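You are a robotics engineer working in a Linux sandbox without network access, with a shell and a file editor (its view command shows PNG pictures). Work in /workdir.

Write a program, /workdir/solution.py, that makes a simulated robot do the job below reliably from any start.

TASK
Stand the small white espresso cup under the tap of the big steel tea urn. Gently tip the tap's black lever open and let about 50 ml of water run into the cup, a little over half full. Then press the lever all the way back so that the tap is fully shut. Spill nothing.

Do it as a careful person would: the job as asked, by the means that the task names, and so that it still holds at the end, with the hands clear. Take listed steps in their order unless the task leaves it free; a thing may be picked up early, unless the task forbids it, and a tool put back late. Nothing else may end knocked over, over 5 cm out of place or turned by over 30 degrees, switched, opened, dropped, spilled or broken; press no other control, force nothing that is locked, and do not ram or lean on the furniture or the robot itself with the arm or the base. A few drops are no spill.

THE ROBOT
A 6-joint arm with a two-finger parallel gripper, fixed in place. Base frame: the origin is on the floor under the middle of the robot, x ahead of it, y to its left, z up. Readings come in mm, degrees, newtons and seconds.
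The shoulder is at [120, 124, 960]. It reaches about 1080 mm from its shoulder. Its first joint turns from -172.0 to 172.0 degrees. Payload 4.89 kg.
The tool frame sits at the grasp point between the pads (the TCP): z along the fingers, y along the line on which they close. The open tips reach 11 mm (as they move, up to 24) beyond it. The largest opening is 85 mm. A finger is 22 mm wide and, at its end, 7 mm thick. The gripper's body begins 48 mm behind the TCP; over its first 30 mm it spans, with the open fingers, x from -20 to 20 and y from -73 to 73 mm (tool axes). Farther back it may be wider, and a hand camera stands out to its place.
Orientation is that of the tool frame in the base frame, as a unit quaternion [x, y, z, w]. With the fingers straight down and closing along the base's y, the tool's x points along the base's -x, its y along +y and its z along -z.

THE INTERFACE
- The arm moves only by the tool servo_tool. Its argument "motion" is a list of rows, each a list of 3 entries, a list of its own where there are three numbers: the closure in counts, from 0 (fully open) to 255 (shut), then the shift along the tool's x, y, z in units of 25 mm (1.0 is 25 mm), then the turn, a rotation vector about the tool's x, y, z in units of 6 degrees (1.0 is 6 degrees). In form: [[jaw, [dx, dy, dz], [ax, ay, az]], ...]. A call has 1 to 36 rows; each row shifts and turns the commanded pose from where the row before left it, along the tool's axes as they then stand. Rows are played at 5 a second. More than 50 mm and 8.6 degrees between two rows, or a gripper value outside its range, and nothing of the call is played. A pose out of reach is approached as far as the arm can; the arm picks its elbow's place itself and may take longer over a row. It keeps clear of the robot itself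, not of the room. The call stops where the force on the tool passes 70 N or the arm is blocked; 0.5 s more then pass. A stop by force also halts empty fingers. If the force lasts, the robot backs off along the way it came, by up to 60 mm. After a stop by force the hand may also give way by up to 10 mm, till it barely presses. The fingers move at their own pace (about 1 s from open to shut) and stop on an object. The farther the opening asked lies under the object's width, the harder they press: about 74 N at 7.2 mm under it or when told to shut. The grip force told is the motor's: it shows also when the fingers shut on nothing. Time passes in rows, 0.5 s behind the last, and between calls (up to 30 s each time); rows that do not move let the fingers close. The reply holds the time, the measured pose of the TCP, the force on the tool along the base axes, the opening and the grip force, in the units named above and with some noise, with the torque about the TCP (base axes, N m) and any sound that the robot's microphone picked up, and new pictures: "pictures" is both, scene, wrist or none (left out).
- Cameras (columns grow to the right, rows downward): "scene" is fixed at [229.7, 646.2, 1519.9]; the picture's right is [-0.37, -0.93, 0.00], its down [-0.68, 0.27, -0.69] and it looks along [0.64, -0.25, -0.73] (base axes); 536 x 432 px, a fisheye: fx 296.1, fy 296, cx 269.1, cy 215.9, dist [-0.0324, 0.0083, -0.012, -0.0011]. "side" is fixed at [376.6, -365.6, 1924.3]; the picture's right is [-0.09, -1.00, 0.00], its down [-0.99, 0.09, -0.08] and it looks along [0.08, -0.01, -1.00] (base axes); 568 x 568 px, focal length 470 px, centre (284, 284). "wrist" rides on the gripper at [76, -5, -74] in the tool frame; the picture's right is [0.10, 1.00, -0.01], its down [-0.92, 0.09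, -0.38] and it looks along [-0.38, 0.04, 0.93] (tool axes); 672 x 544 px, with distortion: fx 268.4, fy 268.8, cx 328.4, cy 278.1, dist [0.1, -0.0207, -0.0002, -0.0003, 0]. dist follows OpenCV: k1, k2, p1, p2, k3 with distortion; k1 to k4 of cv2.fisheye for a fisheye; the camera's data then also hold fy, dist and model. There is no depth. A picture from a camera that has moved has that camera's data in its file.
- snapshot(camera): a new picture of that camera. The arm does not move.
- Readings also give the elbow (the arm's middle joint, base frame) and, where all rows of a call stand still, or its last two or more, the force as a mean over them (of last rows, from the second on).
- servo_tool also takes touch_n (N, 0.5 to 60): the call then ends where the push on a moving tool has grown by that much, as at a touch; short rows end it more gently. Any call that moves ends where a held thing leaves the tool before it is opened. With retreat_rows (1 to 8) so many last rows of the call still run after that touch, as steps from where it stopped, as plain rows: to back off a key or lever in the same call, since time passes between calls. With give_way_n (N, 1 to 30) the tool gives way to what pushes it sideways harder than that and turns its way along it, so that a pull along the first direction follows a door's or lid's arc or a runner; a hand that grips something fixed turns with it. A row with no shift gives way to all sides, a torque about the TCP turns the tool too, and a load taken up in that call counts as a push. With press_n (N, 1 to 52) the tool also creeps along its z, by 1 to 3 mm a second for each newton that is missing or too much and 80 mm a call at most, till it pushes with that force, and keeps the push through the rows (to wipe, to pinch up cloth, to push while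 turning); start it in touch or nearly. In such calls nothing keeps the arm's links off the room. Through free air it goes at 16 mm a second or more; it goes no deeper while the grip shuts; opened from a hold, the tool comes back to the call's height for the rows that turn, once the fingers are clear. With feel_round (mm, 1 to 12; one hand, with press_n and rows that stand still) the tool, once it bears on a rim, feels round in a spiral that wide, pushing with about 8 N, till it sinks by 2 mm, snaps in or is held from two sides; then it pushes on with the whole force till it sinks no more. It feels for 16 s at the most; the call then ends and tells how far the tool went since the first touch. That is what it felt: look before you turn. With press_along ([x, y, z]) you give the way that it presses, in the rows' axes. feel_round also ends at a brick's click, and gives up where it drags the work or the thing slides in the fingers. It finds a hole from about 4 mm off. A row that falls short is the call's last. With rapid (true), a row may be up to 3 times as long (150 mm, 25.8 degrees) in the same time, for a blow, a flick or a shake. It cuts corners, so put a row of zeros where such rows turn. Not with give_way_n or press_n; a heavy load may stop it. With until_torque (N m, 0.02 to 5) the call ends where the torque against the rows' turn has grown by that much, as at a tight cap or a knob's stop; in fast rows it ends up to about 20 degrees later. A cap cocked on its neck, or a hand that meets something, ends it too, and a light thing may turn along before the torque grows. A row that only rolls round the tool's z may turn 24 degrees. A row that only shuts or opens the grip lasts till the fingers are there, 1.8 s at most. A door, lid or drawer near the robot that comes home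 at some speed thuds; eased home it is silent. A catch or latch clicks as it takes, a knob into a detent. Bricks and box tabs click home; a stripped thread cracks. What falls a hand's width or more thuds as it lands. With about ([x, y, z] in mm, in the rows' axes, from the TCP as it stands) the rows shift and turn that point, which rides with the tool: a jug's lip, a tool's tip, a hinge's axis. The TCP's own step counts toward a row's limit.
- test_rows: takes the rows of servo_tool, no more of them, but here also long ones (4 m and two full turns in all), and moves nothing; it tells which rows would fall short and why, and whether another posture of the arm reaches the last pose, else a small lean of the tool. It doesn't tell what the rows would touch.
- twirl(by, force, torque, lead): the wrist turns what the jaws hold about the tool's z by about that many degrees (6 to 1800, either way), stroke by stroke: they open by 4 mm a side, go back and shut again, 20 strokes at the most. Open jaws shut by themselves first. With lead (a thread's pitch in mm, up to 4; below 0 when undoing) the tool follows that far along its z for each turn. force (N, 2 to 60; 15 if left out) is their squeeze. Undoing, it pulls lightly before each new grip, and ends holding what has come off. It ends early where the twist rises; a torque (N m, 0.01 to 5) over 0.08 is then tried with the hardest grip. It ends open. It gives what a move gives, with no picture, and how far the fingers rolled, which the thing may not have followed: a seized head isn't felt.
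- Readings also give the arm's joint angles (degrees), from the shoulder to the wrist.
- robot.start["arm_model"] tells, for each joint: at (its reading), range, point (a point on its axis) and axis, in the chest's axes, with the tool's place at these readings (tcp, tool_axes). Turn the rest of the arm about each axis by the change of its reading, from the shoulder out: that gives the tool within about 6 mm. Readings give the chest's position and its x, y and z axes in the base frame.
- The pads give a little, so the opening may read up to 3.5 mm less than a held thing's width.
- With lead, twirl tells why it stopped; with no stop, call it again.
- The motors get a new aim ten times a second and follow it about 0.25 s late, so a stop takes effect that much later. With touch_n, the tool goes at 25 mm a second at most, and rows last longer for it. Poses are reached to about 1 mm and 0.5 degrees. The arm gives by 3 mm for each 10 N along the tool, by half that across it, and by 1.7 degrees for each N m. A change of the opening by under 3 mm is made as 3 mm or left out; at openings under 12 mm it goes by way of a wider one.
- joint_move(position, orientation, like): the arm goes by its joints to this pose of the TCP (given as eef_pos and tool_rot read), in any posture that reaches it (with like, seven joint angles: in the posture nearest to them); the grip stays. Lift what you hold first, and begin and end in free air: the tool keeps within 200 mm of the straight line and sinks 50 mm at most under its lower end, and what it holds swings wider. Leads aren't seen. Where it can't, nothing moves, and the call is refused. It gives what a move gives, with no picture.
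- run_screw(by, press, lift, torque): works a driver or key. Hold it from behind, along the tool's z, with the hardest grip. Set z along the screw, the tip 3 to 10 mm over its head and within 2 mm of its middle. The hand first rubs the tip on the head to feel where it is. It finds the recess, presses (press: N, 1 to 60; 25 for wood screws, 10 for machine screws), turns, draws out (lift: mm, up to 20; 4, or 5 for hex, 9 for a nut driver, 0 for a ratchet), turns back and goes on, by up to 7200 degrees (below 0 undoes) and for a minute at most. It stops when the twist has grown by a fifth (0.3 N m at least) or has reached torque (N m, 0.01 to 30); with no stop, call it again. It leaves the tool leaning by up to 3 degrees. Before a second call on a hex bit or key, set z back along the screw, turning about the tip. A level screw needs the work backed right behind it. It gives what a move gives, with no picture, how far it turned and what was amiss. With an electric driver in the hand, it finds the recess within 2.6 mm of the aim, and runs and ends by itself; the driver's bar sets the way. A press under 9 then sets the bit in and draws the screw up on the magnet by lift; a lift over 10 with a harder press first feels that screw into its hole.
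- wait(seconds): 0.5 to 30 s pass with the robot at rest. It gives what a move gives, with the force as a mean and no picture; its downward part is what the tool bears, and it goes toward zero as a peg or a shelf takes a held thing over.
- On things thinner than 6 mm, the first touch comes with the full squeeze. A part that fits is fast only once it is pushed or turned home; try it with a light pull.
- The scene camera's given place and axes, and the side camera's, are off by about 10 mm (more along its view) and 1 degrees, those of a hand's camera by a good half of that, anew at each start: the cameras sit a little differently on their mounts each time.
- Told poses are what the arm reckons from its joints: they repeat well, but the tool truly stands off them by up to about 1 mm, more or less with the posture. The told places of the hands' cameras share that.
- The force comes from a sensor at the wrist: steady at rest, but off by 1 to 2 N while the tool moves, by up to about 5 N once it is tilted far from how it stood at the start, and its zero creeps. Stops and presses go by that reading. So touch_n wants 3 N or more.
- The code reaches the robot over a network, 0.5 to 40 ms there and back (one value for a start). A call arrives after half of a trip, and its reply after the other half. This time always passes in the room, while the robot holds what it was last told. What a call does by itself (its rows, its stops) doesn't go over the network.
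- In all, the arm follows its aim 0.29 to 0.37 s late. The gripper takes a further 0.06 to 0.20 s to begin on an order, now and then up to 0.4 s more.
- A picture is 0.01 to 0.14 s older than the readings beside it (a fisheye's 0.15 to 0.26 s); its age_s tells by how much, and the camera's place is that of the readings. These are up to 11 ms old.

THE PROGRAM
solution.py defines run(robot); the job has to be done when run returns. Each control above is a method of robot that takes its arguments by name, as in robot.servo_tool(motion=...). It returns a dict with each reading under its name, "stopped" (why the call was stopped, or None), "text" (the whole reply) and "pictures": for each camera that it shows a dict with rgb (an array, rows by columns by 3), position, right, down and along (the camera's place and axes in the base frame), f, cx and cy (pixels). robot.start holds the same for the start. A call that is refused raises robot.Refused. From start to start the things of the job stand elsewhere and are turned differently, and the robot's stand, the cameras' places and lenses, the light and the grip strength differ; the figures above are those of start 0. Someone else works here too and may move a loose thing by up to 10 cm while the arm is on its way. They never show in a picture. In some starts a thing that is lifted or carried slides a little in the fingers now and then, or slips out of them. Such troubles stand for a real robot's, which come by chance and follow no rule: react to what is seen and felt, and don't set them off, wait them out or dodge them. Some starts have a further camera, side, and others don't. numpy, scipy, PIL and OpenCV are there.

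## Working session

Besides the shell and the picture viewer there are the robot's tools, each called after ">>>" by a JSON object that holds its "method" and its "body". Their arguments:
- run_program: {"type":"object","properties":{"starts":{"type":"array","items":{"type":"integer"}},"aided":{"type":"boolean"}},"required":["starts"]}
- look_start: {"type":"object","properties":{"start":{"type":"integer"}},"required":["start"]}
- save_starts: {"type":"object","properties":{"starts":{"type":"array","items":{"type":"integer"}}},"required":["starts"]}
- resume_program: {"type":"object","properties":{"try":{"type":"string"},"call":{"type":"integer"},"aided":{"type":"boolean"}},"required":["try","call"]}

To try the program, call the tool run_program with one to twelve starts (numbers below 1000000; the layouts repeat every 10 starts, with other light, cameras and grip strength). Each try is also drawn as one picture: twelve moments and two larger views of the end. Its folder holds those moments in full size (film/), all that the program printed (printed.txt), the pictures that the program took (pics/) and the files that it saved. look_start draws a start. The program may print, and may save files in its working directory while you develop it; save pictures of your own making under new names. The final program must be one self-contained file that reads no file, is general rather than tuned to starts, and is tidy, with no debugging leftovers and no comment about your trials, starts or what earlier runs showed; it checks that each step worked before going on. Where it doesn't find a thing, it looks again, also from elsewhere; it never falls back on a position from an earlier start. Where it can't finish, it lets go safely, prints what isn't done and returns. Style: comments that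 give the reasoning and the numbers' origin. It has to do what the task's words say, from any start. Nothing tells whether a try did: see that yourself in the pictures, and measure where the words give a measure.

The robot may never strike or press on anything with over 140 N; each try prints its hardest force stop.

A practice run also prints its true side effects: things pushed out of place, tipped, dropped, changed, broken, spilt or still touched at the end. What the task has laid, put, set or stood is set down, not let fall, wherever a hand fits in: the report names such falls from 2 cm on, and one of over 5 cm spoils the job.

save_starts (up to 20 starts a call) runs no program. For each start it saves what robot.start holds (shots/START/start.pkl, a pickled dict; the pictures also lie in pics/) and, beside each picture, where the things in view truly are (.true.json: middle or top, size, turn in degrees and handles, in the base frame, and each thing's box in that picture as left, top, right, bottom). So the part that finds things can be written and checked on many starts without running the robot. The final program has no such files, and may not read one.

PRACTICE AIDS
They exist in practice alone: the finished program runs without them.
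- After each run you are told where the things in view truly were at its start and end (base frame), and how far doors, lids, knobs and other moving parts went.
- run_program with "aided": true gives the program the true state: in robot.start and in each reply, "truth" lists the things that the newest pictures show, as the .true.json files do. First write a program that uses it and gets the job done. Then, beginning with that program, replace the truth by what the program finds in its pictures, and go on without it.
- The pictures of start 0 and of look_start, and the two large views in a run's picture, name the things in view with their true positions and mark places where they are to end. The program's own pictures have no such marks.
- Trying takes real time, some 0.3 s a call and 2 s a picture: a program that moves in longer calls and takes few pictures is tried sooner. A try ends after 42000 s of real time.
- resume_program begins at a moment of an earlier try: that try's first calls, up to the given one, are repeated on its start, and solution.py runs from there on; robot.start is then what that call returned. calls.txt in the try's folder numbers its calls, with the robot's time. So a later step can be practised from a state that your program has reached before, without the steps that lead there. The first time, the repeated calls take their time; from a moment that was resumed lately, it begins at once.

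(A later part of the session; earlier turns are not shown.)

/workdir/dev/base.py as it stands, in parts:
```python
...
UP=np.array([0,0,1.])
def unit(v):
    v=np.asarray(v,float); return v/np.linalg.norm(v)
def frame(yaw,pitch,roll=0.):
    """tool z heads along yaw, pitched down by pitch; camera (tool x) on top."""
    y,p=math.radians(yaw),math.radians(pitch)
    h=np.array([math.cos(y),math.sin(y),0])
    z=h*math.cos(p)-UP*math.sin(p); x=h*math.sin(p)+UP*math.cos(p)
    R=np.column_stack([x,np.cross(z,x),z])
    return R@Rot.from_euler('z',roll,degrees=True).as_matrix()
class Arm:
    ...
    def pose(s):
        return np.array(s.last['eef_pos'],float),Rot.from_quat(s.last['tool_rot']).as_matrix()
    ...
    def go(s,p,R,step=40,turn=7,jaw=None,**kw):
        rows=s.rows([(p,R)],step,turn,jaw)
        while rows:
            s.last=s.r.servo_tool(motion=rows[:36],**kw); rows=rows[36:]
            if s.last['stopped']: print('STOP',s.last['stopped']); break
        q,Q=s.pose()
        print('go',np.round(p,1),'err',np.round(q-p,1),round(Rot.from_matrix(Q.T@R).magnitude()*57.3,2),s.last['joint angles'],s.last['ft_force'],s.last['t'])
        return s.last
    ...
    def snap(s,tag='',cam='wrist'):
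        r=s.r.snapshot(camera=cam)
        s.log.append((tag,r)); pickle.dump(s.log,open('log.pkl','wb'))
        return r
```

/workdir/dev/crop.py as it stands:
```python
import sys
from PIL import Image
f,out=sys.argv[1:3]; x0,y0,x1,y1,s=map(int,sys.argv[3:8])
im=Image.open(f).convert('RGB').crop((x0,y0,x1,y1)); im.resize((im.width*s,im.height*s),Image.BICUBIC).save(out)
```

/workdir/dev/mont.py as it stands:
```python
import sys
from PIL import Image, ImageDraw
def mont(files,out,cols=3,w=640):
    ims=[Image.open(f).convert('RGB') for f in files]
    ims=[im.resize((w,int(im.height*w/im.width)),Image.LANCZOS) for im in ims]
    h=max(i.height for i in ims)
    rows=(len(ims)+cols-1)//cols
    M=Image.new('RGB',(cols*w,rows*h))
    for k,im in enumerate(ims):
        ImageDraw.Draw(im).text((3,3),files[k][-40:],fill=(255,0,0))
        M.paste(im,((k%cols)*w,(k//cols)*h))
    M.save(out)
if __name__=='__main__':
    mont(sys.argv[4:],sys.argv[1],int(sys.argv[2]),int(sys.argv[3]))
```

View /workdir/dev/m.png

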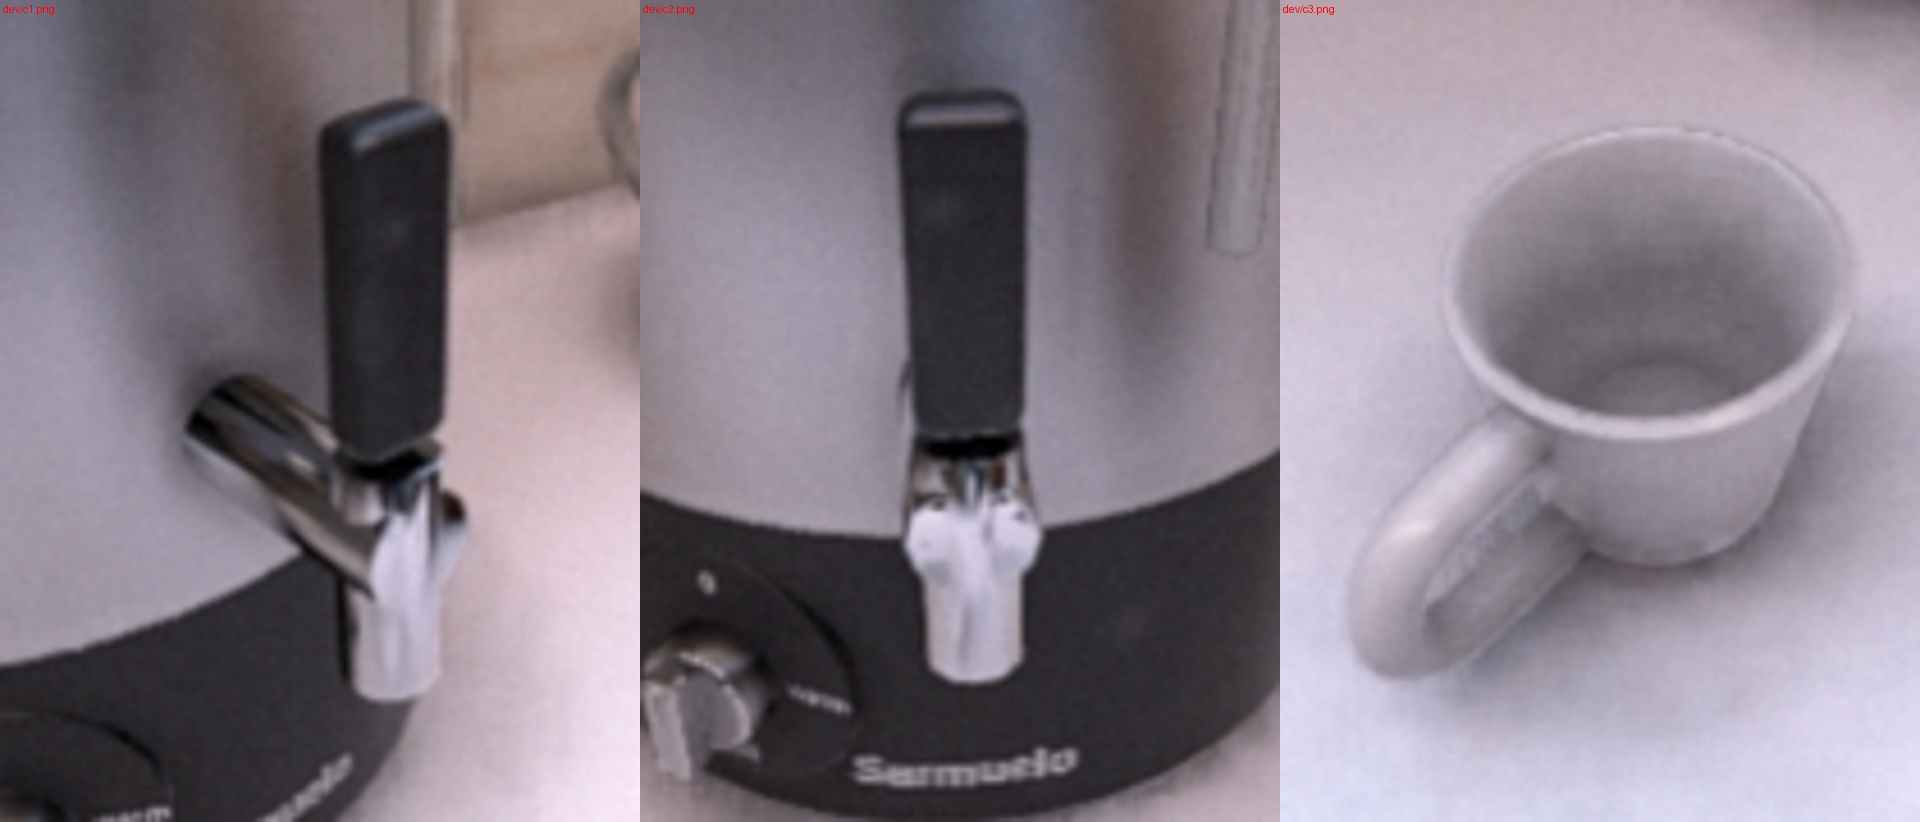

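>>> {"method": "save_starts", "body": {"starts": [100,101,102,103,104,105,106,107,108,109,54320,54321,54322,54323,54324,54325,54326,54327,54328,54329]}}

```text
shots/100: start.pkl, pics/000_scene.true.json, pics/000_wrist.true.json, pics/000_side.true.json
shots/101: start.pkl, pics/000_scene.true.json, pics/000_wrist.true.json, pics/000_side.true.json
shots/102: start.pkl, pics/000_scene.true.json, pics/000_wrist.true.json, pics/000_side.true.json
shots/103: start.pkl, pics/000_scene.true.json, pics/000_wrist.true.json, pics/000_side.true.json
shots/104: start.pkl, pics/000_scene.true.json, pics/000_wrist.true.json, pics/000_side.true.json
shots/105: start.pkl, pics/000_scene.true.json, pics/000_wrist.true.json, pics/000_side.true.json
shots/106: start.pkl, pics/000_scene.true.json, pics/000_wrist.true.json, pics/000_side.true.json
shots/107: start.pkl, pics/000_scene.true.json, pics/000_wrist.true.json, pics/000_side.true.json
shots/108: start.pkl, pics/000_scene.true.json, pics/000_wrist.true.json, pics/000_side.true.json
shots/109: start.pkl, pics/000_scene.true.json, pics/000_wrist.true.json, pics/000_side.true.json
shots/54320: start.pkl, pics/000_scene.true.json, pics/000_wrist.true.json, pics/000_side.true.json
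shots/54321: start.pkl, pics/000_scene.true.json, pics/000_wrist.true.json, pics/000_side.true.json
shots/54322: start.pkl, pics/000_scene.true.json, pics/000_wrist.true.json, pics/000_side.true.json
shots/54323: start.pkl, pics/000_scene.true.json, pics/000_wrist.true.json, pics/000_side.true.json
shots/54324: start.pkl, pics/000_scene.true.json, pics/000_wrist.true.json, pics/000_side.true.json
shots/54325: start.pkl, pics/000_scene.true.json, pics/000_wrist.true.json, pics/000_side.true.json
shots/54326: start.pkl, pics/000_scene.true.json, pics/000_wrist.true.json, pics/000_side.true.json
shots/54327: start.pkl, pics/000_scene.true.json, pics/000_wrist.true.json, pics/000_side.true.json
shots/54328: start.pkl, pics/000_scene.true.json, pics/000_wrist.true.json, pics/000_side.true.json
shots/54329: start.pkl, pics/000_scene.true.json, pics/000_wrist.true.json, pics/000_side.true.json
```

```bash
cd /workdir; cat > dev/summ2.py <<'E'
import pickle,json,glob,sys,os
import numpy as np
from scipy.spatial.transform import Rotation as Rot
np.set_printoptions(precision=2,suppress=True,linewidth=200)
for i in sorted(map(int,os.listdir('shots'))):
    s=pickle.load(open(f'shots/{i}/start.pkl','rb'))
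    w=s['pictures']['wrist'];R=Rot.from_quat(s['tool_rot']).as_matrix()
    cup=None
    for f in glob.glob(f'shots/{i}/pics/*.true.json'):
        for t in json.load(open(f))['things']:
            if t['name']=='espresso cup':cup=t['centre']
    print(i,(R.T@(w['position']-s['eef_pos'])).round(0),R.T@w['along'],R.T@w['right'],w['f'],w['rgb'].shape[:2],w.get('dist')[:2],len(s['pictures']),cup,s['eef_pos'])
E
python3 dev/summ2.py; python3 dev/crop.py shots/10/pics/000_scene.png dev/c1.png 260 170 420 400 5;python3 dev/crop.py shots/11/pics/000_scene.png dev/c2.png 160 20 320 270 5; python3 dev/crop.py shots/2/pics/000_scene.png dev/c3.png 350 100 536 330 5; python3 dev/mont.py dev/m.png 3 640 dev/c1.png dev/c2.png dev/c3.png
```

```text
0 [ 75.  -5. -73.] [-0.37  0.04  0.93] [ 0.09  1.   -0.01] 268.4 (544, 672) [ 0.1  -0.02] 3 [547.0, -543.0, 910.0] [472.0, -49.5, 1274.0]
1 [ 81.  -0. -75.] [-0.41  0.01  0.91] [0.06 1.   0.01] 233.1 (544, 672) [ 0.04 -0.01] 3 [403.0, -411.0, 933.0] [20.8, -473.7, 1215.8]
2 [ 78.  -2. -73.] [-0.5  -0.06  0.86] [-0.06  1.    0.03] 248.7 (544, 672) [ 0.1  -0.03] 3 [642.0, -544.0, 901.0] [290.7, -370.2, 1277.1]
3 [ 85.   2. -79.] [-0.36  0.05  0.93] [ 0.11  0.99 -0.01] 279.5 (544, 672) [ 0.05 -0.03] 3 [432.0, -300.0, 945.0] [139.0, -464.4, 1228.7]
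4 [ 77.  -3. -76.] [-0.45  0.05  0.89] [-0.02  1.   -0.07] 236.0 (544, 672) [ 0.04 -0.01] 3 [803.0, -338.0, 926.0] [349.1, -328.3, 1270.4]
5 [ 78.  -3. -76.] [-0.35 -0.02  0.94] [-0.09  1.   -0.02] 273.9 (544, 672) [ 0.04 -0.02] 3 [449.0, -478.0, 946.0] [-41.4, -558.7, 1229.3]
6 [ 80.   1. -78.] [-0.45  0.03  0.89] [0.09 1.   0.01] 263.9 (544, 672) [ 0.09 -0.04] 3 [604.0, 32.0, 919.0] [361.6, -141.0, 1302.6]
7 [ 81.   7. -74.] [-0.45  0.    0.89] [0.04 1.   0.02] 241.0 (544, 672) [ 0.07 -0.02] 3 [329.0, -484.0, 910.0] [153.6, -448.8, 1239.3]
8 [ 82.  -5. -72.] [-0.43  0.03  0.9 ] [ 0.06  1.   -0.  ] 266.6 (544, 672) [ 0.09 -0.03] 3 [673.0, -382.0, 911.0] [383.2, -302.3, 1295.4]
9 [ 77.  -5. -76.] [-0.35 -0.02  0.94] [-0.    1.    0.02] 296.5 (544, 672) [ 0.09 -0.04] 3 [290.0, -399.0, 924.0] [32.4, -545.2, 1261.9]
10 [ 84.   3. -78.] [-0.46  0.03  0.89] [-0.02  1.   -0.04] 284.2 (544, 672) [ 0.05 -0.03] 3 [547.0, -543.0, 910.0] [335.6, -334.7, 1293.5]
11 [ 77.   4. -74.] [-0.45 -0.02  0.89] [-0.1   0.99 -0.02] 297.2 (544, 672) [ 0.04 -0.01] 3 [403.0, -411.0, 933.0] [373.8, -295.2, 1286.2]
12 [ 81.   5. -79.] [-0.44  0.06  0.89] [ 0.06  1.   -0.04] 280.2 (544, 672) [ 0.09 -0.03] 3 [642.0, -544.0, 901.0] [-1.9, -474.3, 1208.7]
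13 [ 80.   2. -79.] [-0.44 -0.03  0.9 ] [-0.07  1.   -0.  ] 253.6 (544, 672) [ 0.09 -0.02] 3 [432.0, -300.0, 945.0] [346.1, -176.1, 1311.0]
14 [ 81.  -1. -74.] [-0.4  -0.01  0.92] [0.07 1.   0.04] 276.8 (544, 672) [ 0.07 -0.01] 3 [803.0, -338.0, 926.0] [99.4, -498.7, 1251.2]
15 [ 74.   5. -76.] [-0.44  0.05  0.9 ] [ 0.09  1.   -0.01] 260.0 (544, 672) [ 0.1  -0.03] 3 [449.0, -478.0, 946.0] [467.7, -187.2, 1250.7]
16 [ 74.   0. -76.] [-0.46 -0.04  0.89] [-0.1  1.   0. ] 247.0 (544, 672) [0.04 0.  ] 3 [604.0, 32.0, 919.0] [384.7, -51.4, 1317.6]
17 [ 83.   1. -75.] [-0.41 -0.03  0.91] [-0.07  1.   -0.  ] 223.4 (544, 672) [ 0.08 -0.01] 3 [329.0, -484.0, 910.0] [260.4, -442.6, 1187.2]
18 [ 76.   6. -72.] [-0.37  0.02  0.93] [0.09 1.   0.01] 273.7 (544, 672) [ 0.04 -0.01] 3 [673.0, -382.0, 911.0] [365.8, -128.6, 1289.9]
19 [ 76.  -3. -72.] [-0.38  0.06  0.92] [-0.04  1.   -0.08] 257.1 (544, 672) [ 0.1  -0.02] 3 [290.0, -399.0, 924.0] [153.5, -449.0, 1232.0]
100 [ 79.   1. -79.] [-0.5  -0.01  0.86] [0.01 1.   0.02] 286.7 (544, 672) [ 0.03 -0.02] 3 [547.0, -543.0, 910.0] [376.4, -94.9, 1301.8]
101 [ 76.   7. -76.] [-0.49  0.05  0.87] [ 0.08  1.   -0.01] 263.1 (544, 672) [ 0.09 -0.03] 3 [403.0, -411.0, 933.0] [187.3, -475.2, 1215.5]
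102 [ 83.  -0. -74.] [-0.36 -0.02  0.93] [-0.02  1.    0.01] 283.1 (544, 672) [ 0.1  -0.03] 3 [642.0, -544.0, 901.0] [380.9, -75.0, 1293.0]
103 [ 78.   4. -79.] [-0.39 -0.04  0.92] [-0.01  1.    0.04] 277.7 (544, 672) [ 0.1  -0.03] 3 [432.0, -300.0, 945.0] [249.7, -403.0, 1265.7]
104 [ 77.   6. -77.] [-0.41  0.02  0.91] [ 0.06  1.   -0.  ] 226.2 (544, 672) [ 0.07 -0.01] 3 [803.0, -338.0, 926.0] [464.8, -94.8, 1281.4]
105 [ 77.   6. -76.] [-0.41 -0.02  0.91] [0.08 0.99 0.06] 261.1 (544, 672) [ 0.07 -0.02] 3 [449.0, -478.0, 946.0] [178.4, -439.4, 1229.4]
106 [ 80.   5. -73.] [-0.42  0.06  0.91] [-0.04  1.   -0.09] 266.2 (544, 672) [ 0.07 -0.03] 3 [604.0, 32.0, 919.0] [491.8, -51.8, 1275.8]
107 [ 77.   2. -77.] [-0.36  0.    0.93] [-0.05  1.   -0.03] 252.7 (544, 672) [0.06 0.  ] 3 [329.0, -484.0, 910.0] [14.0, -493.6, 1187.4]
108 [ 77.  -6. -74.] [-0.36 -0.04  0.93] [0.06 1.   0.07] 269.6 (544, 672) [ 0.04 -0.01] 3 [673.0, -382.0, 911.0] [459.8, 17.2, 1249.2]
109 [ 82.  -4. -78.] [-0.46 -0.06  0.88] [0.02 1.   0.08] 265.1 (544, 672) [ 0.1  -0.03] 3 [290.0, -399.0, 924.0] [414.9, -205.5, 1279.2]
54320 [ 78.  -6. -75.] [-0.42 -0.01  0.91] [-0.    1.    0.01] 274.2 (544, 672) [ 0.1  -0.04] 3 [547.0, -543.0, 910.0] [334.6, -197.0, 1301.1]
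54321 [ 77.  -4. -78.] [-0.37 -0.02  0.93] [0.01 1.   0.03] 223.2 (544, 672) [ 0.08 -0.01] 3 [403.0, -411.0, 933.0] [511.3, 150.3, 1229.2]
54322 [ 82.  -0. -73.] [-0.38 -0.06  0.92] [0.04 1.   0.09] 265.2 (544, 672) [ 0.09 -0.03] 3 [642.0, -544.0, 901.0] [59.1, -486.3, 1179.8]
54323 [ 77.  -5. -75.] [-0.44 -0.01  0.9 ] [0.05 1.   0.03] 278.1 (544, 672) [ 0.09 -0.02] 3 [432.0, -300.0, 945.0] [259.4, -288.8, 1354.2]
54324 [ 73.  -3. -73.] [-0.44 -0.02  0.9 ] [-0.06  1.   -0.01] 253.7 (544, 672) [ 0.09 -0.02] 3 [803.0, -338.0, 926.0] [431.9, -57.0, 1248.8]
54325 [ 81.  -2. -77.] [-0.37 -0.04  0.93] [-0.07  1.    0.01] 300.1 (544, 672) [ 0.05 -0.03] 3 [449.0, -478.0, 946.0] [230.3, -312.5, 1279.6]
54326 [ 73.   5. -72.] [-0.43  0.04  0.9 ] [ 0.07  1.   -0.01] 244.3 (544, 672) [0.04 0.  ] 3 [604.0, 32.0, 919.0] [458.2, 122.9, 1274.0]
54327 [ 84.   5. -78.] [-0.46  0.02  0.89] [-0.08  1.   -0.06] 240.8 (544, 672) [ 0.1  -0.01] 3 [329.0, -484.0, 910.0] [353.7, -158.9, 1293.5]
54328 [ 75.  -5. -74.] [-0.48  0.02  0.88] [-0.06  1.   -0.05] 246.8 (544, 672) [ 0.06 -0.01] 3 [673.0, -382.0, 911.0] [117.3, -459.6, 1189.0]
54329 [ 84.  -4. -79.] [-0.38 -0.04  0.92] [-0.05  1.    0.02] 269.2 (544, 672) [ 0.1  -0.04] 3 [290.0, -399.0, 924.0] [221.0, -419.7, 1255.9]
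```

View /workdir/dev/m.png

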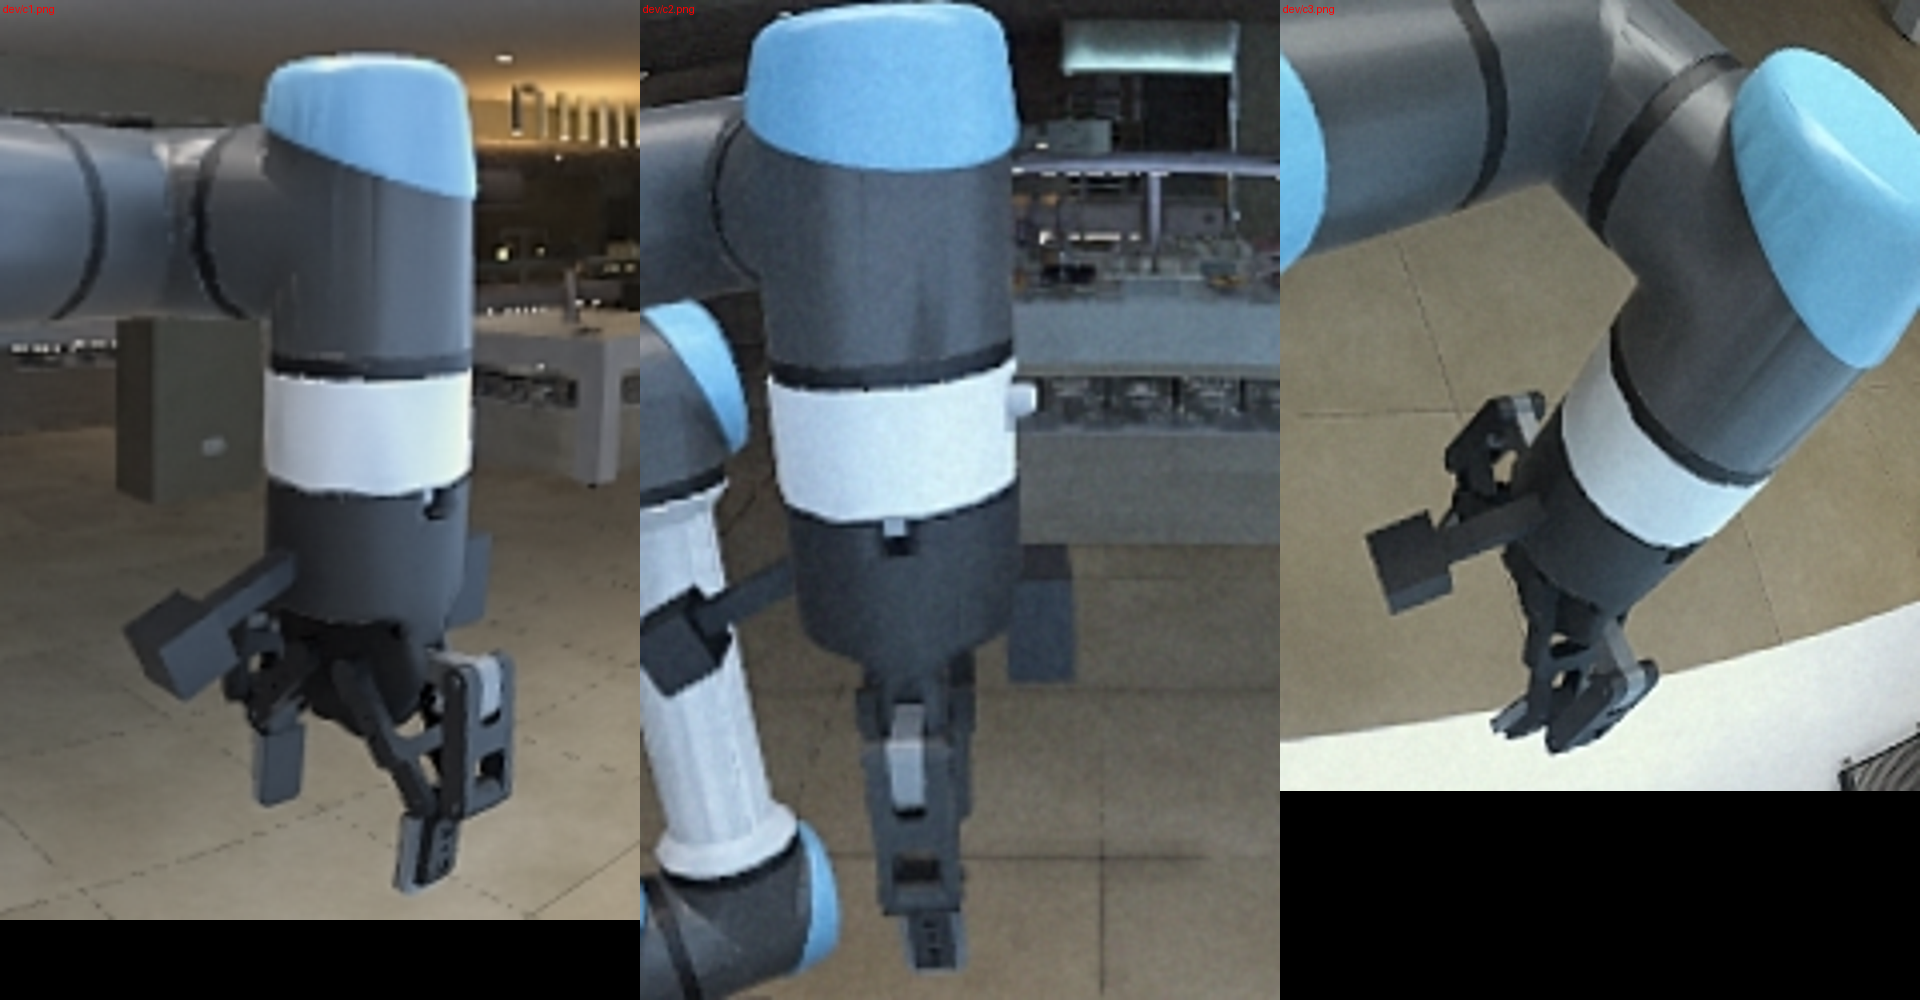

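```bash
cd /workdir; sed -i "s/Rot.from_euler('z',roll,degrees=True)/Rot.from_euler('z',roll+180,degrees=True)/" dev/base.py
cat > dev/e2.py <<'E'
def jaw(w): return int(round(255*(1-w/85)))
def run(robot):
    a=Arm(robot)
    piv=np.array([490,-666,1028.]); n=unit([-0.21,0.98,0]); yaw=math.degrees(math.atan2(-n[1],-n[0]))
    cup=np.array([542.1,-561.4,938.]); z0=883
    a.go([500,-400,1200],frame(-78,70)); a.snap('survey')
    R=frame(-90,42); g=cup-8*UP
    a.go(g-90*R[:,2]+30*UP,R); a.snap('pre')
    a.go(g-50*R[:,2],R); a.go(g,R,step=10,touch_n=8); a.snap('at')
    for w in (70,62,57):
        a.go(g,R,jaw=jaw(w)); print(a.last['text'])
    a.snap('grip')
    a.go(g+12*UP,R,step=5); print(a.last['text']);a.snap('lift')
    R=frame(yaw,42); t=piv+n*4; t[2]=g[2]
    a.go(t+n*60+12*UP,R,step=15); a.go(t+12*UP,R,step=8,touch_n=8); a.snap('under')
    a.go(t-3*UP,R,step=1.5,touch_n=4); print(a.last['text'])
    p,R=a.pose()
    a.go(p,R,jaw=0); a.go(p-50*R[:,2]+n*20,R,step=10); a.snap('left')
    R=frame(yaw,62); l=piv+38*UP
    a.go(l+n*90+20*UP,R); a.snap('prelever')
    a.go(l-45*R[:,2],R,jaw=jaw(40)); a.snap('prelever2')
    a.go(l-14*R[:,2],R,step=8,touch_n=6); a.snap('atlever')
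    p,R=a.pose()
    for w in (24,19,16,13):
        a.go(p,R,jaw=jaw(w)); print(a.last['text'])
    r=a.snap('griplever'); print(r['truth'])
E
cat dev/base.py dev/e2.py > solution.py
```

```text
(no output)
```

>>> {"method": "run_program", "body": {"starts": [10], "aided": true}}

```text
start 10: the program ran to its end; ended at 35 s after 31 calls; force stops 0; side effects: tea urn tap is still touched; picture: runs/005_start10/film.png
truly, at the start (base frame, mm): espresso cup middle [547.0, -543.0, 910.0], turned 75.0 degrees; teapot lid middle [249.0, -589.0, 1010.0], turned -154.0 degrees; tea urn tap lever middle [490.0, -666.0, 1053.0], turned to 0.0 degrees (shut 0.0, open 60.0); teapot middle [252.0, -587.0, 941.0], turned -154.0 degrees
truly, at the end (base frame, mm): espresso cup middle [491.0, -643.0, 910.0], turned 87.0 degrees; tea urn tap lever middle [491.0, -666.0, 1053.0], turned to 0.0 degrees (shut 0.0, open 60.0); tea urn heat dial middle [558.0, -699.0, 933.0], turned to 180.0 degrees (shut 180.0, open 0.0); tea urn middle [517.0, -791.0, 1075.0], turned -168.0 degrees; urn lid middle [522.0, -816.0, 1282.0], turned -168.0 degrees; teapot lid middle [249.0, -589.0, 1010.0], turned -154.0 degrees; teapot middle [252.0, -587.0, 941.0], turned -154.0 degrees; teapot lid middle [185.0, -850.0, 1010.0], turned -77.0 degrees; saucer middle [798.0, -828.0, 947.0], turned 27.0 degrees; saucer middle [798.0, -828.0, 936.0], turned 27.0 degrees; teapot middle [184.0, -846.0, 941.0], turned -77.0 degrees; saucer middle [798.0, -828.0, 925.0], turned 27.0 degrees; saucer middle [798.0, -828.0, 915.0], turned 27.0 degrees; saucer middle [798.0, -828.0, 904.0], turned 27.0 degrees; saucer middle [797.0, -828.0, 893.0], turned 27.0 degrees
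truly, parts that move: tea urn tap lever turns from 0 (shut) to 60 (open) degrees: 0 at the start, 0 to 0 on the way, 0 at the end; tea urn heat dial turns from 180 (shut) to 0 (open) degrees: 180 at the start, 180 to 180 on the way, 180 at the end; tea top drawer slides from 0 (shut) to 392 (open) mm: 0 at the start, 0 to 0 on the way, 0 at the end
 'size': [97.0, 59.0, 54.0], 'yaw': 87.0, 'tilt': 0, 'foot_top_z': [883.0, 938.0], 'handles': [[493.0, -602.0, 914.0]]}, {'name': 'tea urn tap lever', 'centre': [491.0, -666.0, 1053.0], 'handles': [[491.0, -666.0, 1065.0]], 'moves': 'turns', 'axis': [-0.98, -0.21, 0.0], 'pivot': [491.0, -666.0, 1028.0], 'now': 0.0, 'shut_open': [0.0, 60.0]}, {'name': 'tea urn heat dial', 'centre': [558.0, -699.0, 933.0], 'handles': [[557.0, -700.0, 933.0]], 'moves': 'turns', 'axis': [0.29, 0.96, 0.0], 'pivot': [555.0, -709.0, 933.0], 'now': 180.0, 'shut_open': [180.0, 0.0]}, {'name': 'tea urn', 'centre': [517.0, -791.0, 1075.0], 'size': [305.0, 274.0, 383.0], 'yaw': -168.0, 'tilt': 0, 'foot_top_z': [883.0, 1266.0], 'handles': [[384.0, -845.0, 1212.0], [660.0, -786.0, 1212.0]]}, {'name': 'urn lid', 'centre': [522.0, -816.0, 1282.0], 'size': [231.0, 231.0, 56.0], 'yaw': -168.0, 'tilt': 0, 'foot_top_z': [1254.0, 1310.0], 'handles': [[522.0, -816.0, 1303.0]]}, {'name': 'teapot lid', 'centre': [249.0, -589.0, 1010.0], 'size': [84.0, 84.0, 39.0], 'yaw': -154.0, 'tilt': 0, 'foot_top_z': [990.0, 1029.0], 'handles': [[249.0, -589.0, 1025.0]]}, {'name': 'teapot', 'centre': [252.0, -587.0, 941.0], 'size': [248.0, 138.0, 116.0], 'yaw': -154.0, 'tilt': 0, 'foot_top_z': [883.0, 999.0], 'handles': [[145.0, -639.0, 950.0]]}, {'name': 'teapot lid', 'centre': [185.0, -850.0, 1010.0], 'size': [84.0, 84.0, 39.0], 'yaw': -77.0, 'tilt': 0, 'foot_top_z': [990.0, 1029.0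], 'handles': [[185.0, -850.0, 1025.0]]}, {'name': 'saucer', 'centre': [798.0, -828.0, 947.0], 'size': [147.0, 145.0, 20.0], 'yaw': 27.0, 'tilt': 0, 'foot_top_z': [937.0, 957.0]}, {'name': 'saucer', 'centre': [798.0, -828.0, 936.0], 'size': [147.0, 145.0, 20.0], 'yaw': 27.0, 'tilt': 0, 'foot_top_z': [926.0, 946.0]}, {'name': 'teapot', 'centre': [184.0, -846.0, 941.0], 'size': [248.0, 138.0, 116.0], 'yaw': -77.0, 'tilt': 0, 'foot_top_z': [883.0, 999.0], 'handles': [[212.0, -961.0, 950.0]]}, {'name': 'saucer', 'centre': [798.0, -828.0, 925.0], 'size': [147.0, 145.0, 20.0], 'yaw': 27.0, 'tilt': 0, 'foot_top_z': [915.0, 935.0]}, {'name': 'saucer', 'centre': [798.0, -828.0, 915.0], 'size': [147.0, 145.0, 20.0], 'yaw': 27.0, 'tilt': 0, 'foot_top_z': [905.0, 925.0]}, {'name': 'saucer', 'centre': [798.0, -828.0, 904.0], 'size': [147.0, 145.0, 20.0], 'yaw': 27.0, 'tilt': 0, 'foot_top_z': [894.0, 914.0]}, {'name': 'saucer', 'centre': [797.0, -828.0, 893.0], 'size': [147.0, 145.0, 20.0], 'yaw': 27.0, 'tilt': 0, 'foot_top_z': [883.0, 903.0]}]
```

```bash
cd /workdir; grep -v "^\[{\|^chest\|^elbow\|^joint\|^tool_rot\|^t:\|^eef" runs/005_start10/printed.txt; python3 dev/mont.py dev/m.png 4 500 $(ls runs/005_start10/pics/*_wrist.png | tail -n +2); tail -3 runs/005_start10/calls.txt
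```

```text
go [ 500 -400 1200] err [0.1 0.6 0.1] 0.06 [-51.6, 3.4, 0.0, 84.8, 106.3, 98.7, 25.0] [-0.4, -0.4, 0.2] 3.0
go [ 542.1 -494.5 1020.2] err [-0.4  0.1  0.7] 0.18 [-46.7, 22.9, 0.0, 103.3, 165.2, 120.5, 32.2] [-0.4, -0.8, 0.1] 4.8
go [ 542.1 -524.2  963.5] err [-0.3  0.1 -0.6] 0.17 [-48.7, 30.0, 0.0, 102.9, 172.8, 119.3, 30.3] [-0.7, -0.6, 0.0] 6.0
go [ 542.1 -561.4  930. ] err [-0.3 -0.6 -0.1] 0.41 [-50.9, 35.8, 0.0, 99.3, 175.7, 118.2, 28.8] [-0.2, -0.4, 0.0] 8.6
go [ 542.1 -561.4  930. ] err [0.3 0.5 0. ] 0.17 [-50.9, 35.7, 0.0, 99.6, 176.1, 117.8, 28.3] [-0.3, -1.2, -0.5] 10.0
ft_force: [-0.3, -1.2, -0.5]
torque: [0.04, 0.03, -0.03]
width: 70.5
gripper_force: 0.0
go [ 542.1 -561.4  930. ] err [0.2 0.5 0. ] 0.17 [-50.9, 35.7, 0.0, 99.6, 176.1, 117.8, 28.3] [-0.5, -0.9, 0.0] 11.4
ft_force: [-0.5, -0.9, 0.0]
torque: [0.05, 0.01, -0.01]
width: 62.4
gripper_force: 0.1
go [ 542.1 -561.4  930. ] err [-0.2 -0.5  0.4] 0.45 [-51.0, 35.6, 0.0, 99.3, 175.4, 117.8, 28.9] [-0.4, -1.0, -0.2] 12.7
ft_force: [-0.4, -1.0, -0.2]
torque: [0.01, 0.02, -0.01]
width: 59.9
gripper_force: 17.9
go [ 542.1 -561.4  942. ] err [ 0.1  0.2 -0.4] 0.33 [-51.0, 34.6, 0.0, 99.3, 174.8, 117.9, 28.1] [-0.4, -0.9, -1.5] 13.9
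ft_force: [-0.4, -0.9, -1.5]
torque: [-0.02, 0.01, -0.03]
width: 59.9
gripper_force: 17.4
go [ 476.6 -603.4  942. ] err [-0.4 -0.3  0.1] 0.27 [-62.0, 31.8, 0.0, 106.0, 184.8, 101.9, 10.9] [-0.7, -1.4, -1.3] 15.8
go [ 489.2 -662.1  942. ] err [ 0.4 -0.2 -0.1] 0.27 [-63.5, 37.1, 0.0, 96.1, 180.4, 100.8, 9.9] [-1.0, -0.7, -1.2] 18.8
STOP stopped in row 10: the force on the tool changed by as much as was asked; the commanded pose now lies on the row's line, as far along as the tool got
go [ 489.2 -662.1  927. ] err [ 0.3 -0.5  3.1] 0.19 [-63.6, 38.2, 0.0, 96.4, 181.9, 100.3, 9.5] [-1.0, -1.0, 0.4] 21.4
ft_force: [-1.0, -1.0, 0.4]
torque: [0.13, -0.04, 0.06]
width: 59.9
gripper_force: 17.7
stopped in row 10: the force on the tool changed by as much as was asked; the commanded pose now lies on the row's line, as far along as the tool got
go [ 489.5 -662.6  930.1] err [0. 0. 0.] 0.0 [-63.6, 38.2, 0.0, 96.4, 181.9, 100.3, 9.5] [-0.8, -1.0, 0.6] 22.6
go [ 477.4 -606.7  963.5] err [ 0.4 -0.2  0.4] 0.19 [-62.2, 29.9, 0.0, 104.9, 181.9, 101.4, 10.5] [-0.9, -1.1, 0.2] 24.6
go [ 471.1 -578.  1086. ] err [ 0.1  0.9 -0.1] 0.25 [-63.0, 17.4, 0.0, 89.1, 133.4, 96.9, 13.2] [-0.3, -1.0, -0.8] 26.0
go [ 485.6 -645.3 1105.7] err [-0.2 -0.8 -0. ] 0.26 [-64.7, 25.2, 0.0, 75.3, 127.8, 96.0, 11.9] [-0.7, -0.5, 0.0] 27.6
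go [ 488.6 -659.6 1078.4] err [0.5 0.4 0.6] 0.26 [-64.9, 27.7, 0.0, 75.5, 130.6, 95.9, 11.7] [-0.6, -0.6, 0.4] 29.4
go [ 489.1 -659.2 1079. ] err [ 0.   0.  -0.1] 0.18 [-64.9, 27.8, 0.0, 75.5, 130.6, 95.9, 11.7] [-0.7, -0.7, 0.3] 30.9
ft_force: [-0.7, -0.7, 0.3]
mean force: [-0.75, -0.65, 0.34]
torque: [0.09, -0.05, 0.03]
width: 24.3
gripper_force: 0.1
go [ 489.1 -659.2 1079. ] err [ 0.   0.  -0.1] 0.69 [-64.7, 27.9, 0.0, 75.3, 130.5, 96.7, 11.6] [-1.6, -1.1, 0.5] 32.2
ft_force: [-1.6, -1.1, 0.5]
torque: [0.06, -0.04, 0.02]
width: 19.7
gripper_force: 0.7
go [ 489.1 -659.2 1079. ] err [-1.2 -0.5 -0.1] 0.14 [-65.0, 27.7, 0.0, 75.5, 130.5, 95.9, 11.7] [-4.0, -1.7, 0.1] 33.6
ft_force: [-4.0, -1.7, 0.1]
torque: [0.12, 0.17, 0.06]
width: 17.6
gripper_force: 17.1
go [ 489.1 -659.2 1079. ] err [-0.1 -0.1  0. ] 0.28 [-64.9, 27.8, 0.0, 75.3, 130.4, 96.1, 12.0] [-3.3, -1.5, 0.1] 35.0
ft_force: [-3.3, -1.5, 0.1]
torque: [0.02, -0.12, 0.04]
width: 17.6
gripper_force: 21.4
29 33.6 s servo_tool
30 35.0 s servo_tool
31 35.0 s snapshot
```

View /workdir/dev/m.png

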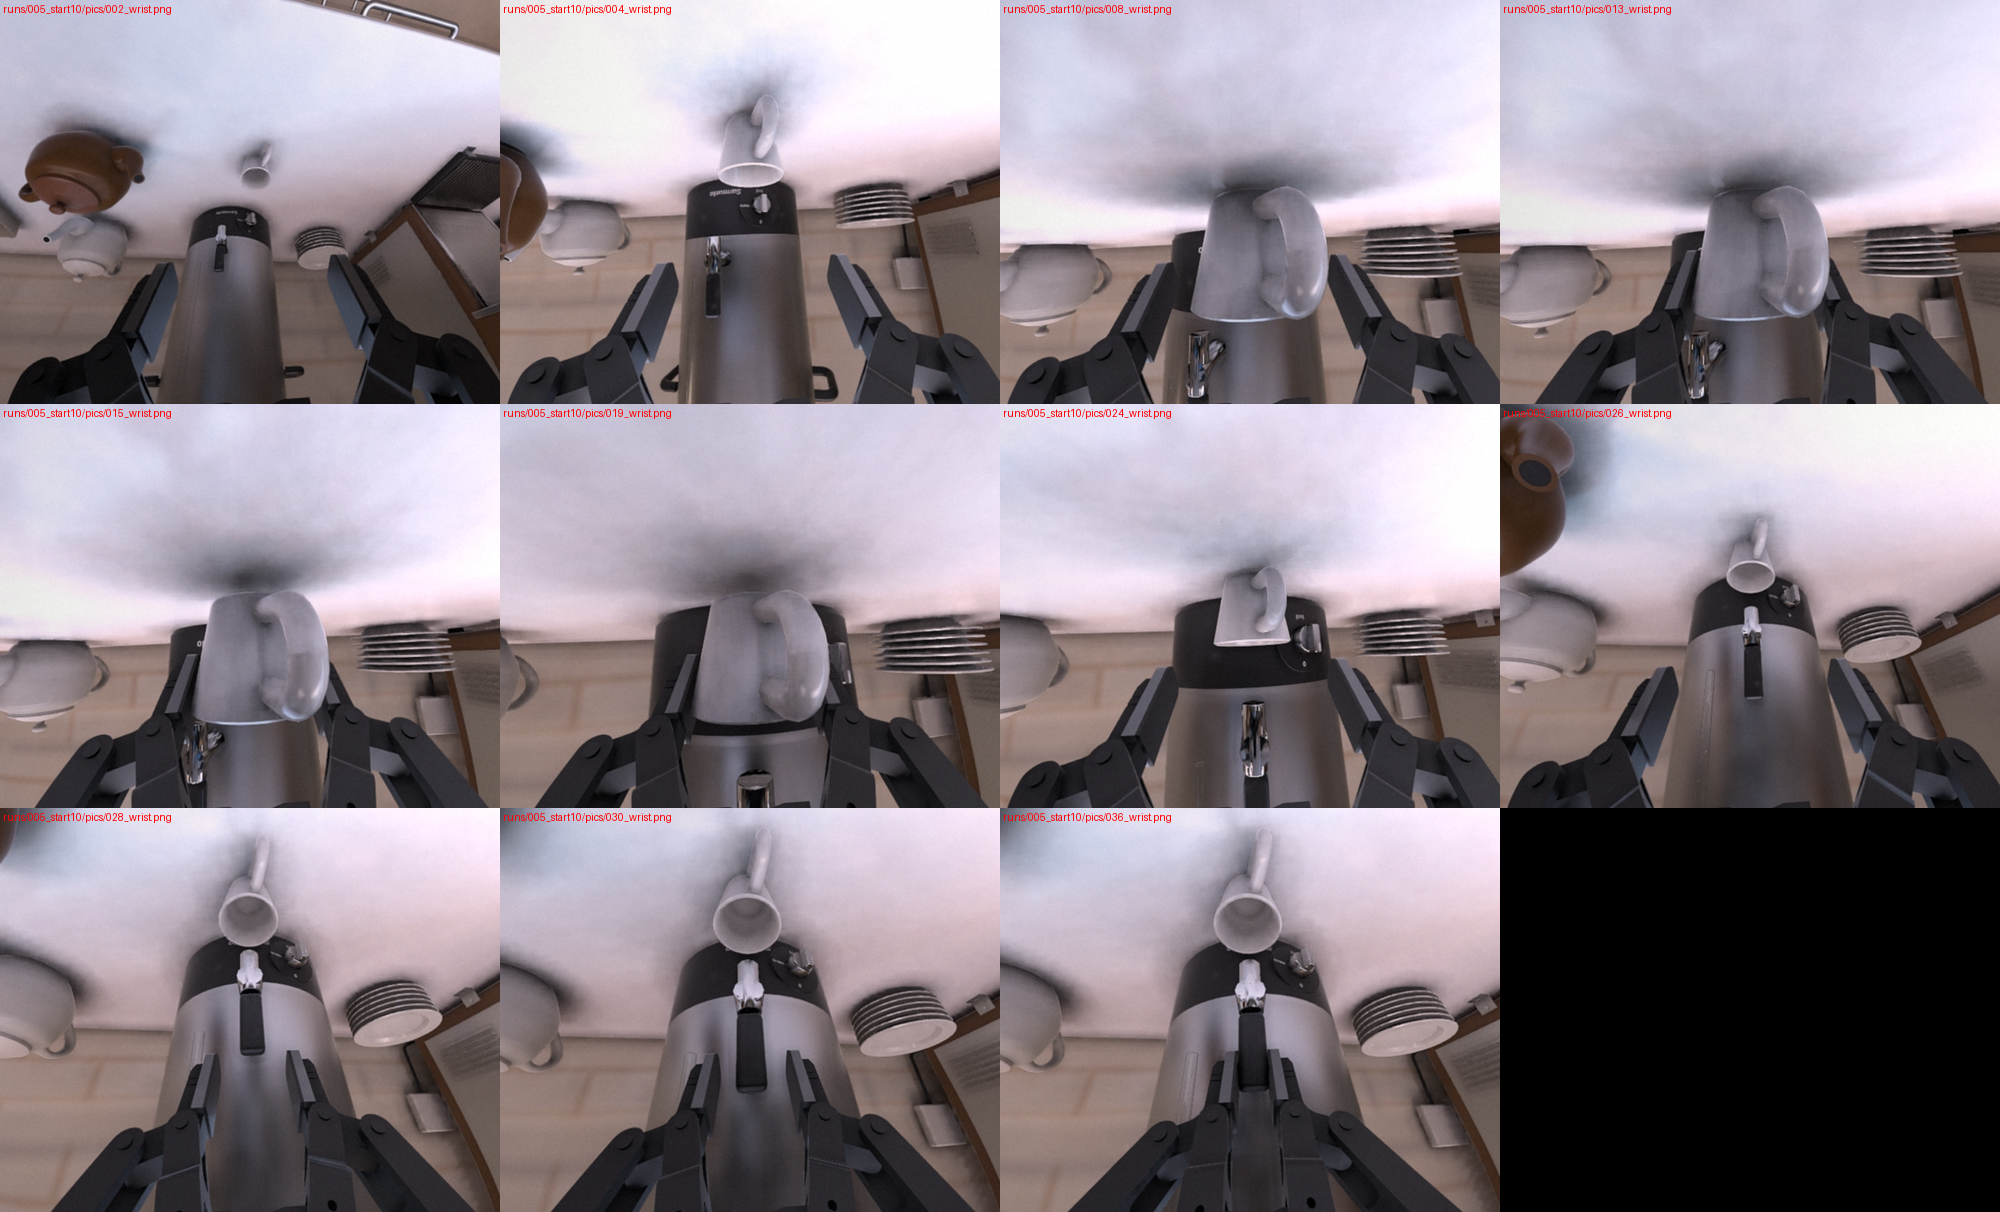

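```bash
cd /workdir; cat > dev/e3.py <<'E'
def jaw(w): return int(round(255*(1-w/85)))
def short(tr):
    return [{k:v for k,v in t.items() if k not in('size','handles','axis','moves','shut_open','foot_top_z')} for t in tr if t['name'] in('espresso cup','tea urn tap lever')]
def run(robot):
    a=Arm(robot); a.jaw=jaw(13)
    piv=np.array([490.5,-666,1028.]); n=unit([-0.21,0.98,0]); ax=np.cross(UP,n)
    def turn(d,k=1):
        p,R=a.pose()
        rows=[[a.jaw,[0,0,0],(R.T@ax*d/k/6).tolist()]]*k
        a.last=robot.servo_tool(motion=rows,about=(R.T@(piv-p)).tolist(),pictures='wrist')
        a.log.append(('turn',a.last))
        r=a.last; print('turn',d,r['t'],r['eef_pos'],r['ft_force'],r['torque'],short(r['truth']),[l for l in r['text'].split('\n')[11:]])
    for i in range(9):
        turn(2)
    for i in range(6):
        r=robot.wait(seconds=0.7); print(r['t'],r['text'].split('\n')[11:]); print(short(a.snap()['truth']))
    turn(-16,3); turn(-2);turn(-1);turn(-1)
    robot.wait(seconds=2); a.snap()
E
cat dev/base.py dev/e3.py > solution.py
```

```text
(no output)
```

>>> {"method": "resume_program", "body": {"try": "runs/005_start10", "call": 30, "aided": true}}

```text
start 10: the program ran to its end; ended at 56 s after 28 calls; force stops 0; side effects: spilled 26 ml or g; tea urn tap is still touched; something was spilt; picture: runs/006_start10/film.png
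truly, at the start (base frame, mm): espresso cup middle [547.0, -543.0, 910.0], turned 75.0 degrees; teapot lid middle [249.0, -589.0, 1010.0], turned -154.0 degrees; tea urn tap lever middle [490.0, -666.0, 1053.0], turned to 0.0 degrees (shut 0.0, open 60.0); teapot middle [252.0, -587.0, 941.0], turned -154.0 degrees
truly, at the end (base frame, mm): espresso cup middle [491.0, -643.0, 910.0], turned 87.0 degrees; tea urn tap lever middle [492.0, -666.0, 1053.0], turned to -0.0 degrees (shut 0.0, open 60.0); tea urn heat dial middle [559.0, -699.0, 933.0], turned to 180.0 degrees (shut 180.0, open 0.0); tea urn middle [518.0, -791.0, 1075.0], turned -168.0 degrees; urn lid middle [522.0, -815.0, 1282.0], turned -168.0 degrees; teapot lid middle [249.0, -589.0, 1010.0], turned -154.0 degrees; teapot middle [252.0, -587.0, 941.0], turned -154.0 degrees; teapot lid middle [185.0, -850.0, 1010.0], turned -77.0 degrees; saucer middle [798.0, -828.0, 947.0], turned 27.0 degrees; saucer middle [798.0, -828.0, 936.0], turned 27.0 degrees; saucer middle [798.0, -828.0, 925.0], turned 27.0 degrees; teapot middle [184.0, -846.0, 941.0], turned -77.0 degrees; saucer middle [798.0, -828.0, 915.0], turned 27.0 degrees; saucer middle [798.0, -828.0, 904.0], turned 27.0 degrees; saucer middle [797.0, -828.0, 893.0], turned 27.0 degrees
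truly, parts that move: tea urn tap lever turns from 0 (shut) to 60 (open) degrees: 0 at the start, 0 to 18.3 on the way, -0 at the end; tea urn heat dial turns from 180 (shut) to 0 (open) degrees: 180 at the start, 180 to 180 on the way, 180 at the end; tea top drawer slides from 0 (shut) to 392 (open) mm: 0 at the start, 0 to 0 on the way, 0 at the end
9 ['chest axes: [[1.0, 0.0, 0.0001], [0.0, 1.0, 0.0], [-0.0001, 0.0, 1.0]]']
[{'name': 'espresso cup', 'centre': [491.0, -643.0, 910.0], 'yaw': 87.0, 'tilt': 0}, {'name': 'tea urn tap lever', 'centre': [490.0, -658.0, 1051.0], 'pivot': [492.0, -666.0, 1028.0], 'now': 18.2}]
47.1 ['chest axes: [[1.0, 0.0, 0.0001], [0.0, 1.0, 0.0], [-0.0001, 0.0, 1.0]]']
[{'name': 'espresso cup', 'centre': [491.0, -643.0, 910.0], 'yaw': 87.0, 'tilt': 0}, {'name': 'tea urn tap lever', 'centre': [490.0, -658.0, 1051.0], 'pivot': [492.0, -666.0, 1028.0], 'now': 18.2}]
48.4 ['chest axes: [[1.0, 0.0, 0.0001], [0.0, 1.0, 0.0], [-0.0001, 0.0, 1.0]]']
[{'name': 'espresso cup', 'centre': [491.0, -643.0, 910.0], 'yaw': 87.0, 'tilt': 0}, {'name': 'tea urn tap lever', 'centre': [490.0, -658.0, 1051.0], 'pivot': [492.0, -666.0, 1028.0], 'now': 18.2}]
49.6 ['chest axes: [[1.0, 0.0, 0.0001], [0.0, 1.0, 0.0], [-0.0001, 0.0, 1.0]]']
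[{'name': 'espresso cup', 'centre': [491.0, -643.0, 910.0], 'yaw': 87.0, 'tilt': 0}, {'name': 'tea urn tap lever', 'centre': [490.0, -658.0, 1051.0], 'pivot': [492.0, -666.0, 1028.0], 'now': 18.3}]
turn -16 50.8 [489.4, -656.9, 1078.8] [-2.4, -1.1, 1.5] [0.0, -0.03, -0.14] [{'name': 'espresso cup', 'centre': [491.0, -643.0, 910.0], 'yaw': 87.0, 'tilt': 0}, {'name': 'tea urn tap lever', 'centre': [492.0, -665.0, 1053.0], 'pivot': [492.0, -666.0, 1028.0], 'now': 2.3}] ['chest axes: [[1.0, 0.0, 0.0001], [0.0, 1.0, 0.0], [-0.0001, 0.0, 1.0]]']
turn -2 51.6 [489.7, -658.4, 1079.0] [-2.1, -0.1, 0.7] [0.13, -0.11, -0.05] [{'name': 'espresso cup', 'centre': [491.0, -643.0, 910.0], 'yaw': 87.0, 'tilt': 0}, {'name': 'tea urn tap lever', 'centre': [492.0, -665.0, 1053.0], 'pivot': [492.0, -666.0, 1028.0], 'now': 0.6}] ['chest axes: [[1.0, 0.0, 0.0], [0.0, 1.0, 0.0], [0.0, 0.0, 1.0]]']
turn -1 52.4 [489.7, -659.0, 1079.1] [-1.5, 2.0, -0.3] [-0.35, 0.02, -0.03] [{'name': 'espresso cup', 'centre': [491.0, -643.0, 910.0], 'yaw': 87.0, 'tilt': 0}, {'name': 'tea urn tap lever', 'centre': [492.0, -666.0, 1053.0], 'pivot': [492.0, -666.0, 1028.0], 'now': -0.0}] ['chest axes: [[1.0, 0.0, 0.0], [0.0, 1.0, -0.0001], [0.0, 0.0001, 1.0]]']
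turn -1 53.2 [489.8, -659.4, 1079.2] [-2.6, 3.8, 1.0] [0.24, 0.18, -0.04] [{'name': 'espresso cup', 'centre': [491.0, -643.0, 910.0], 'yaw': 87.0, 'tilt': 0}, {'name': 'tea urn tap lever', 'centre': [492.0, -666.0, 1053.0], 'pivot': [492.0, -666.0, 1028.0], 'now': 0.0}] ['chest axes: [[1.0, 0.0, 0.0001], [0.0, 1.0, -0.0001], [-0.0001, 0.0001, 1.0]]']
```

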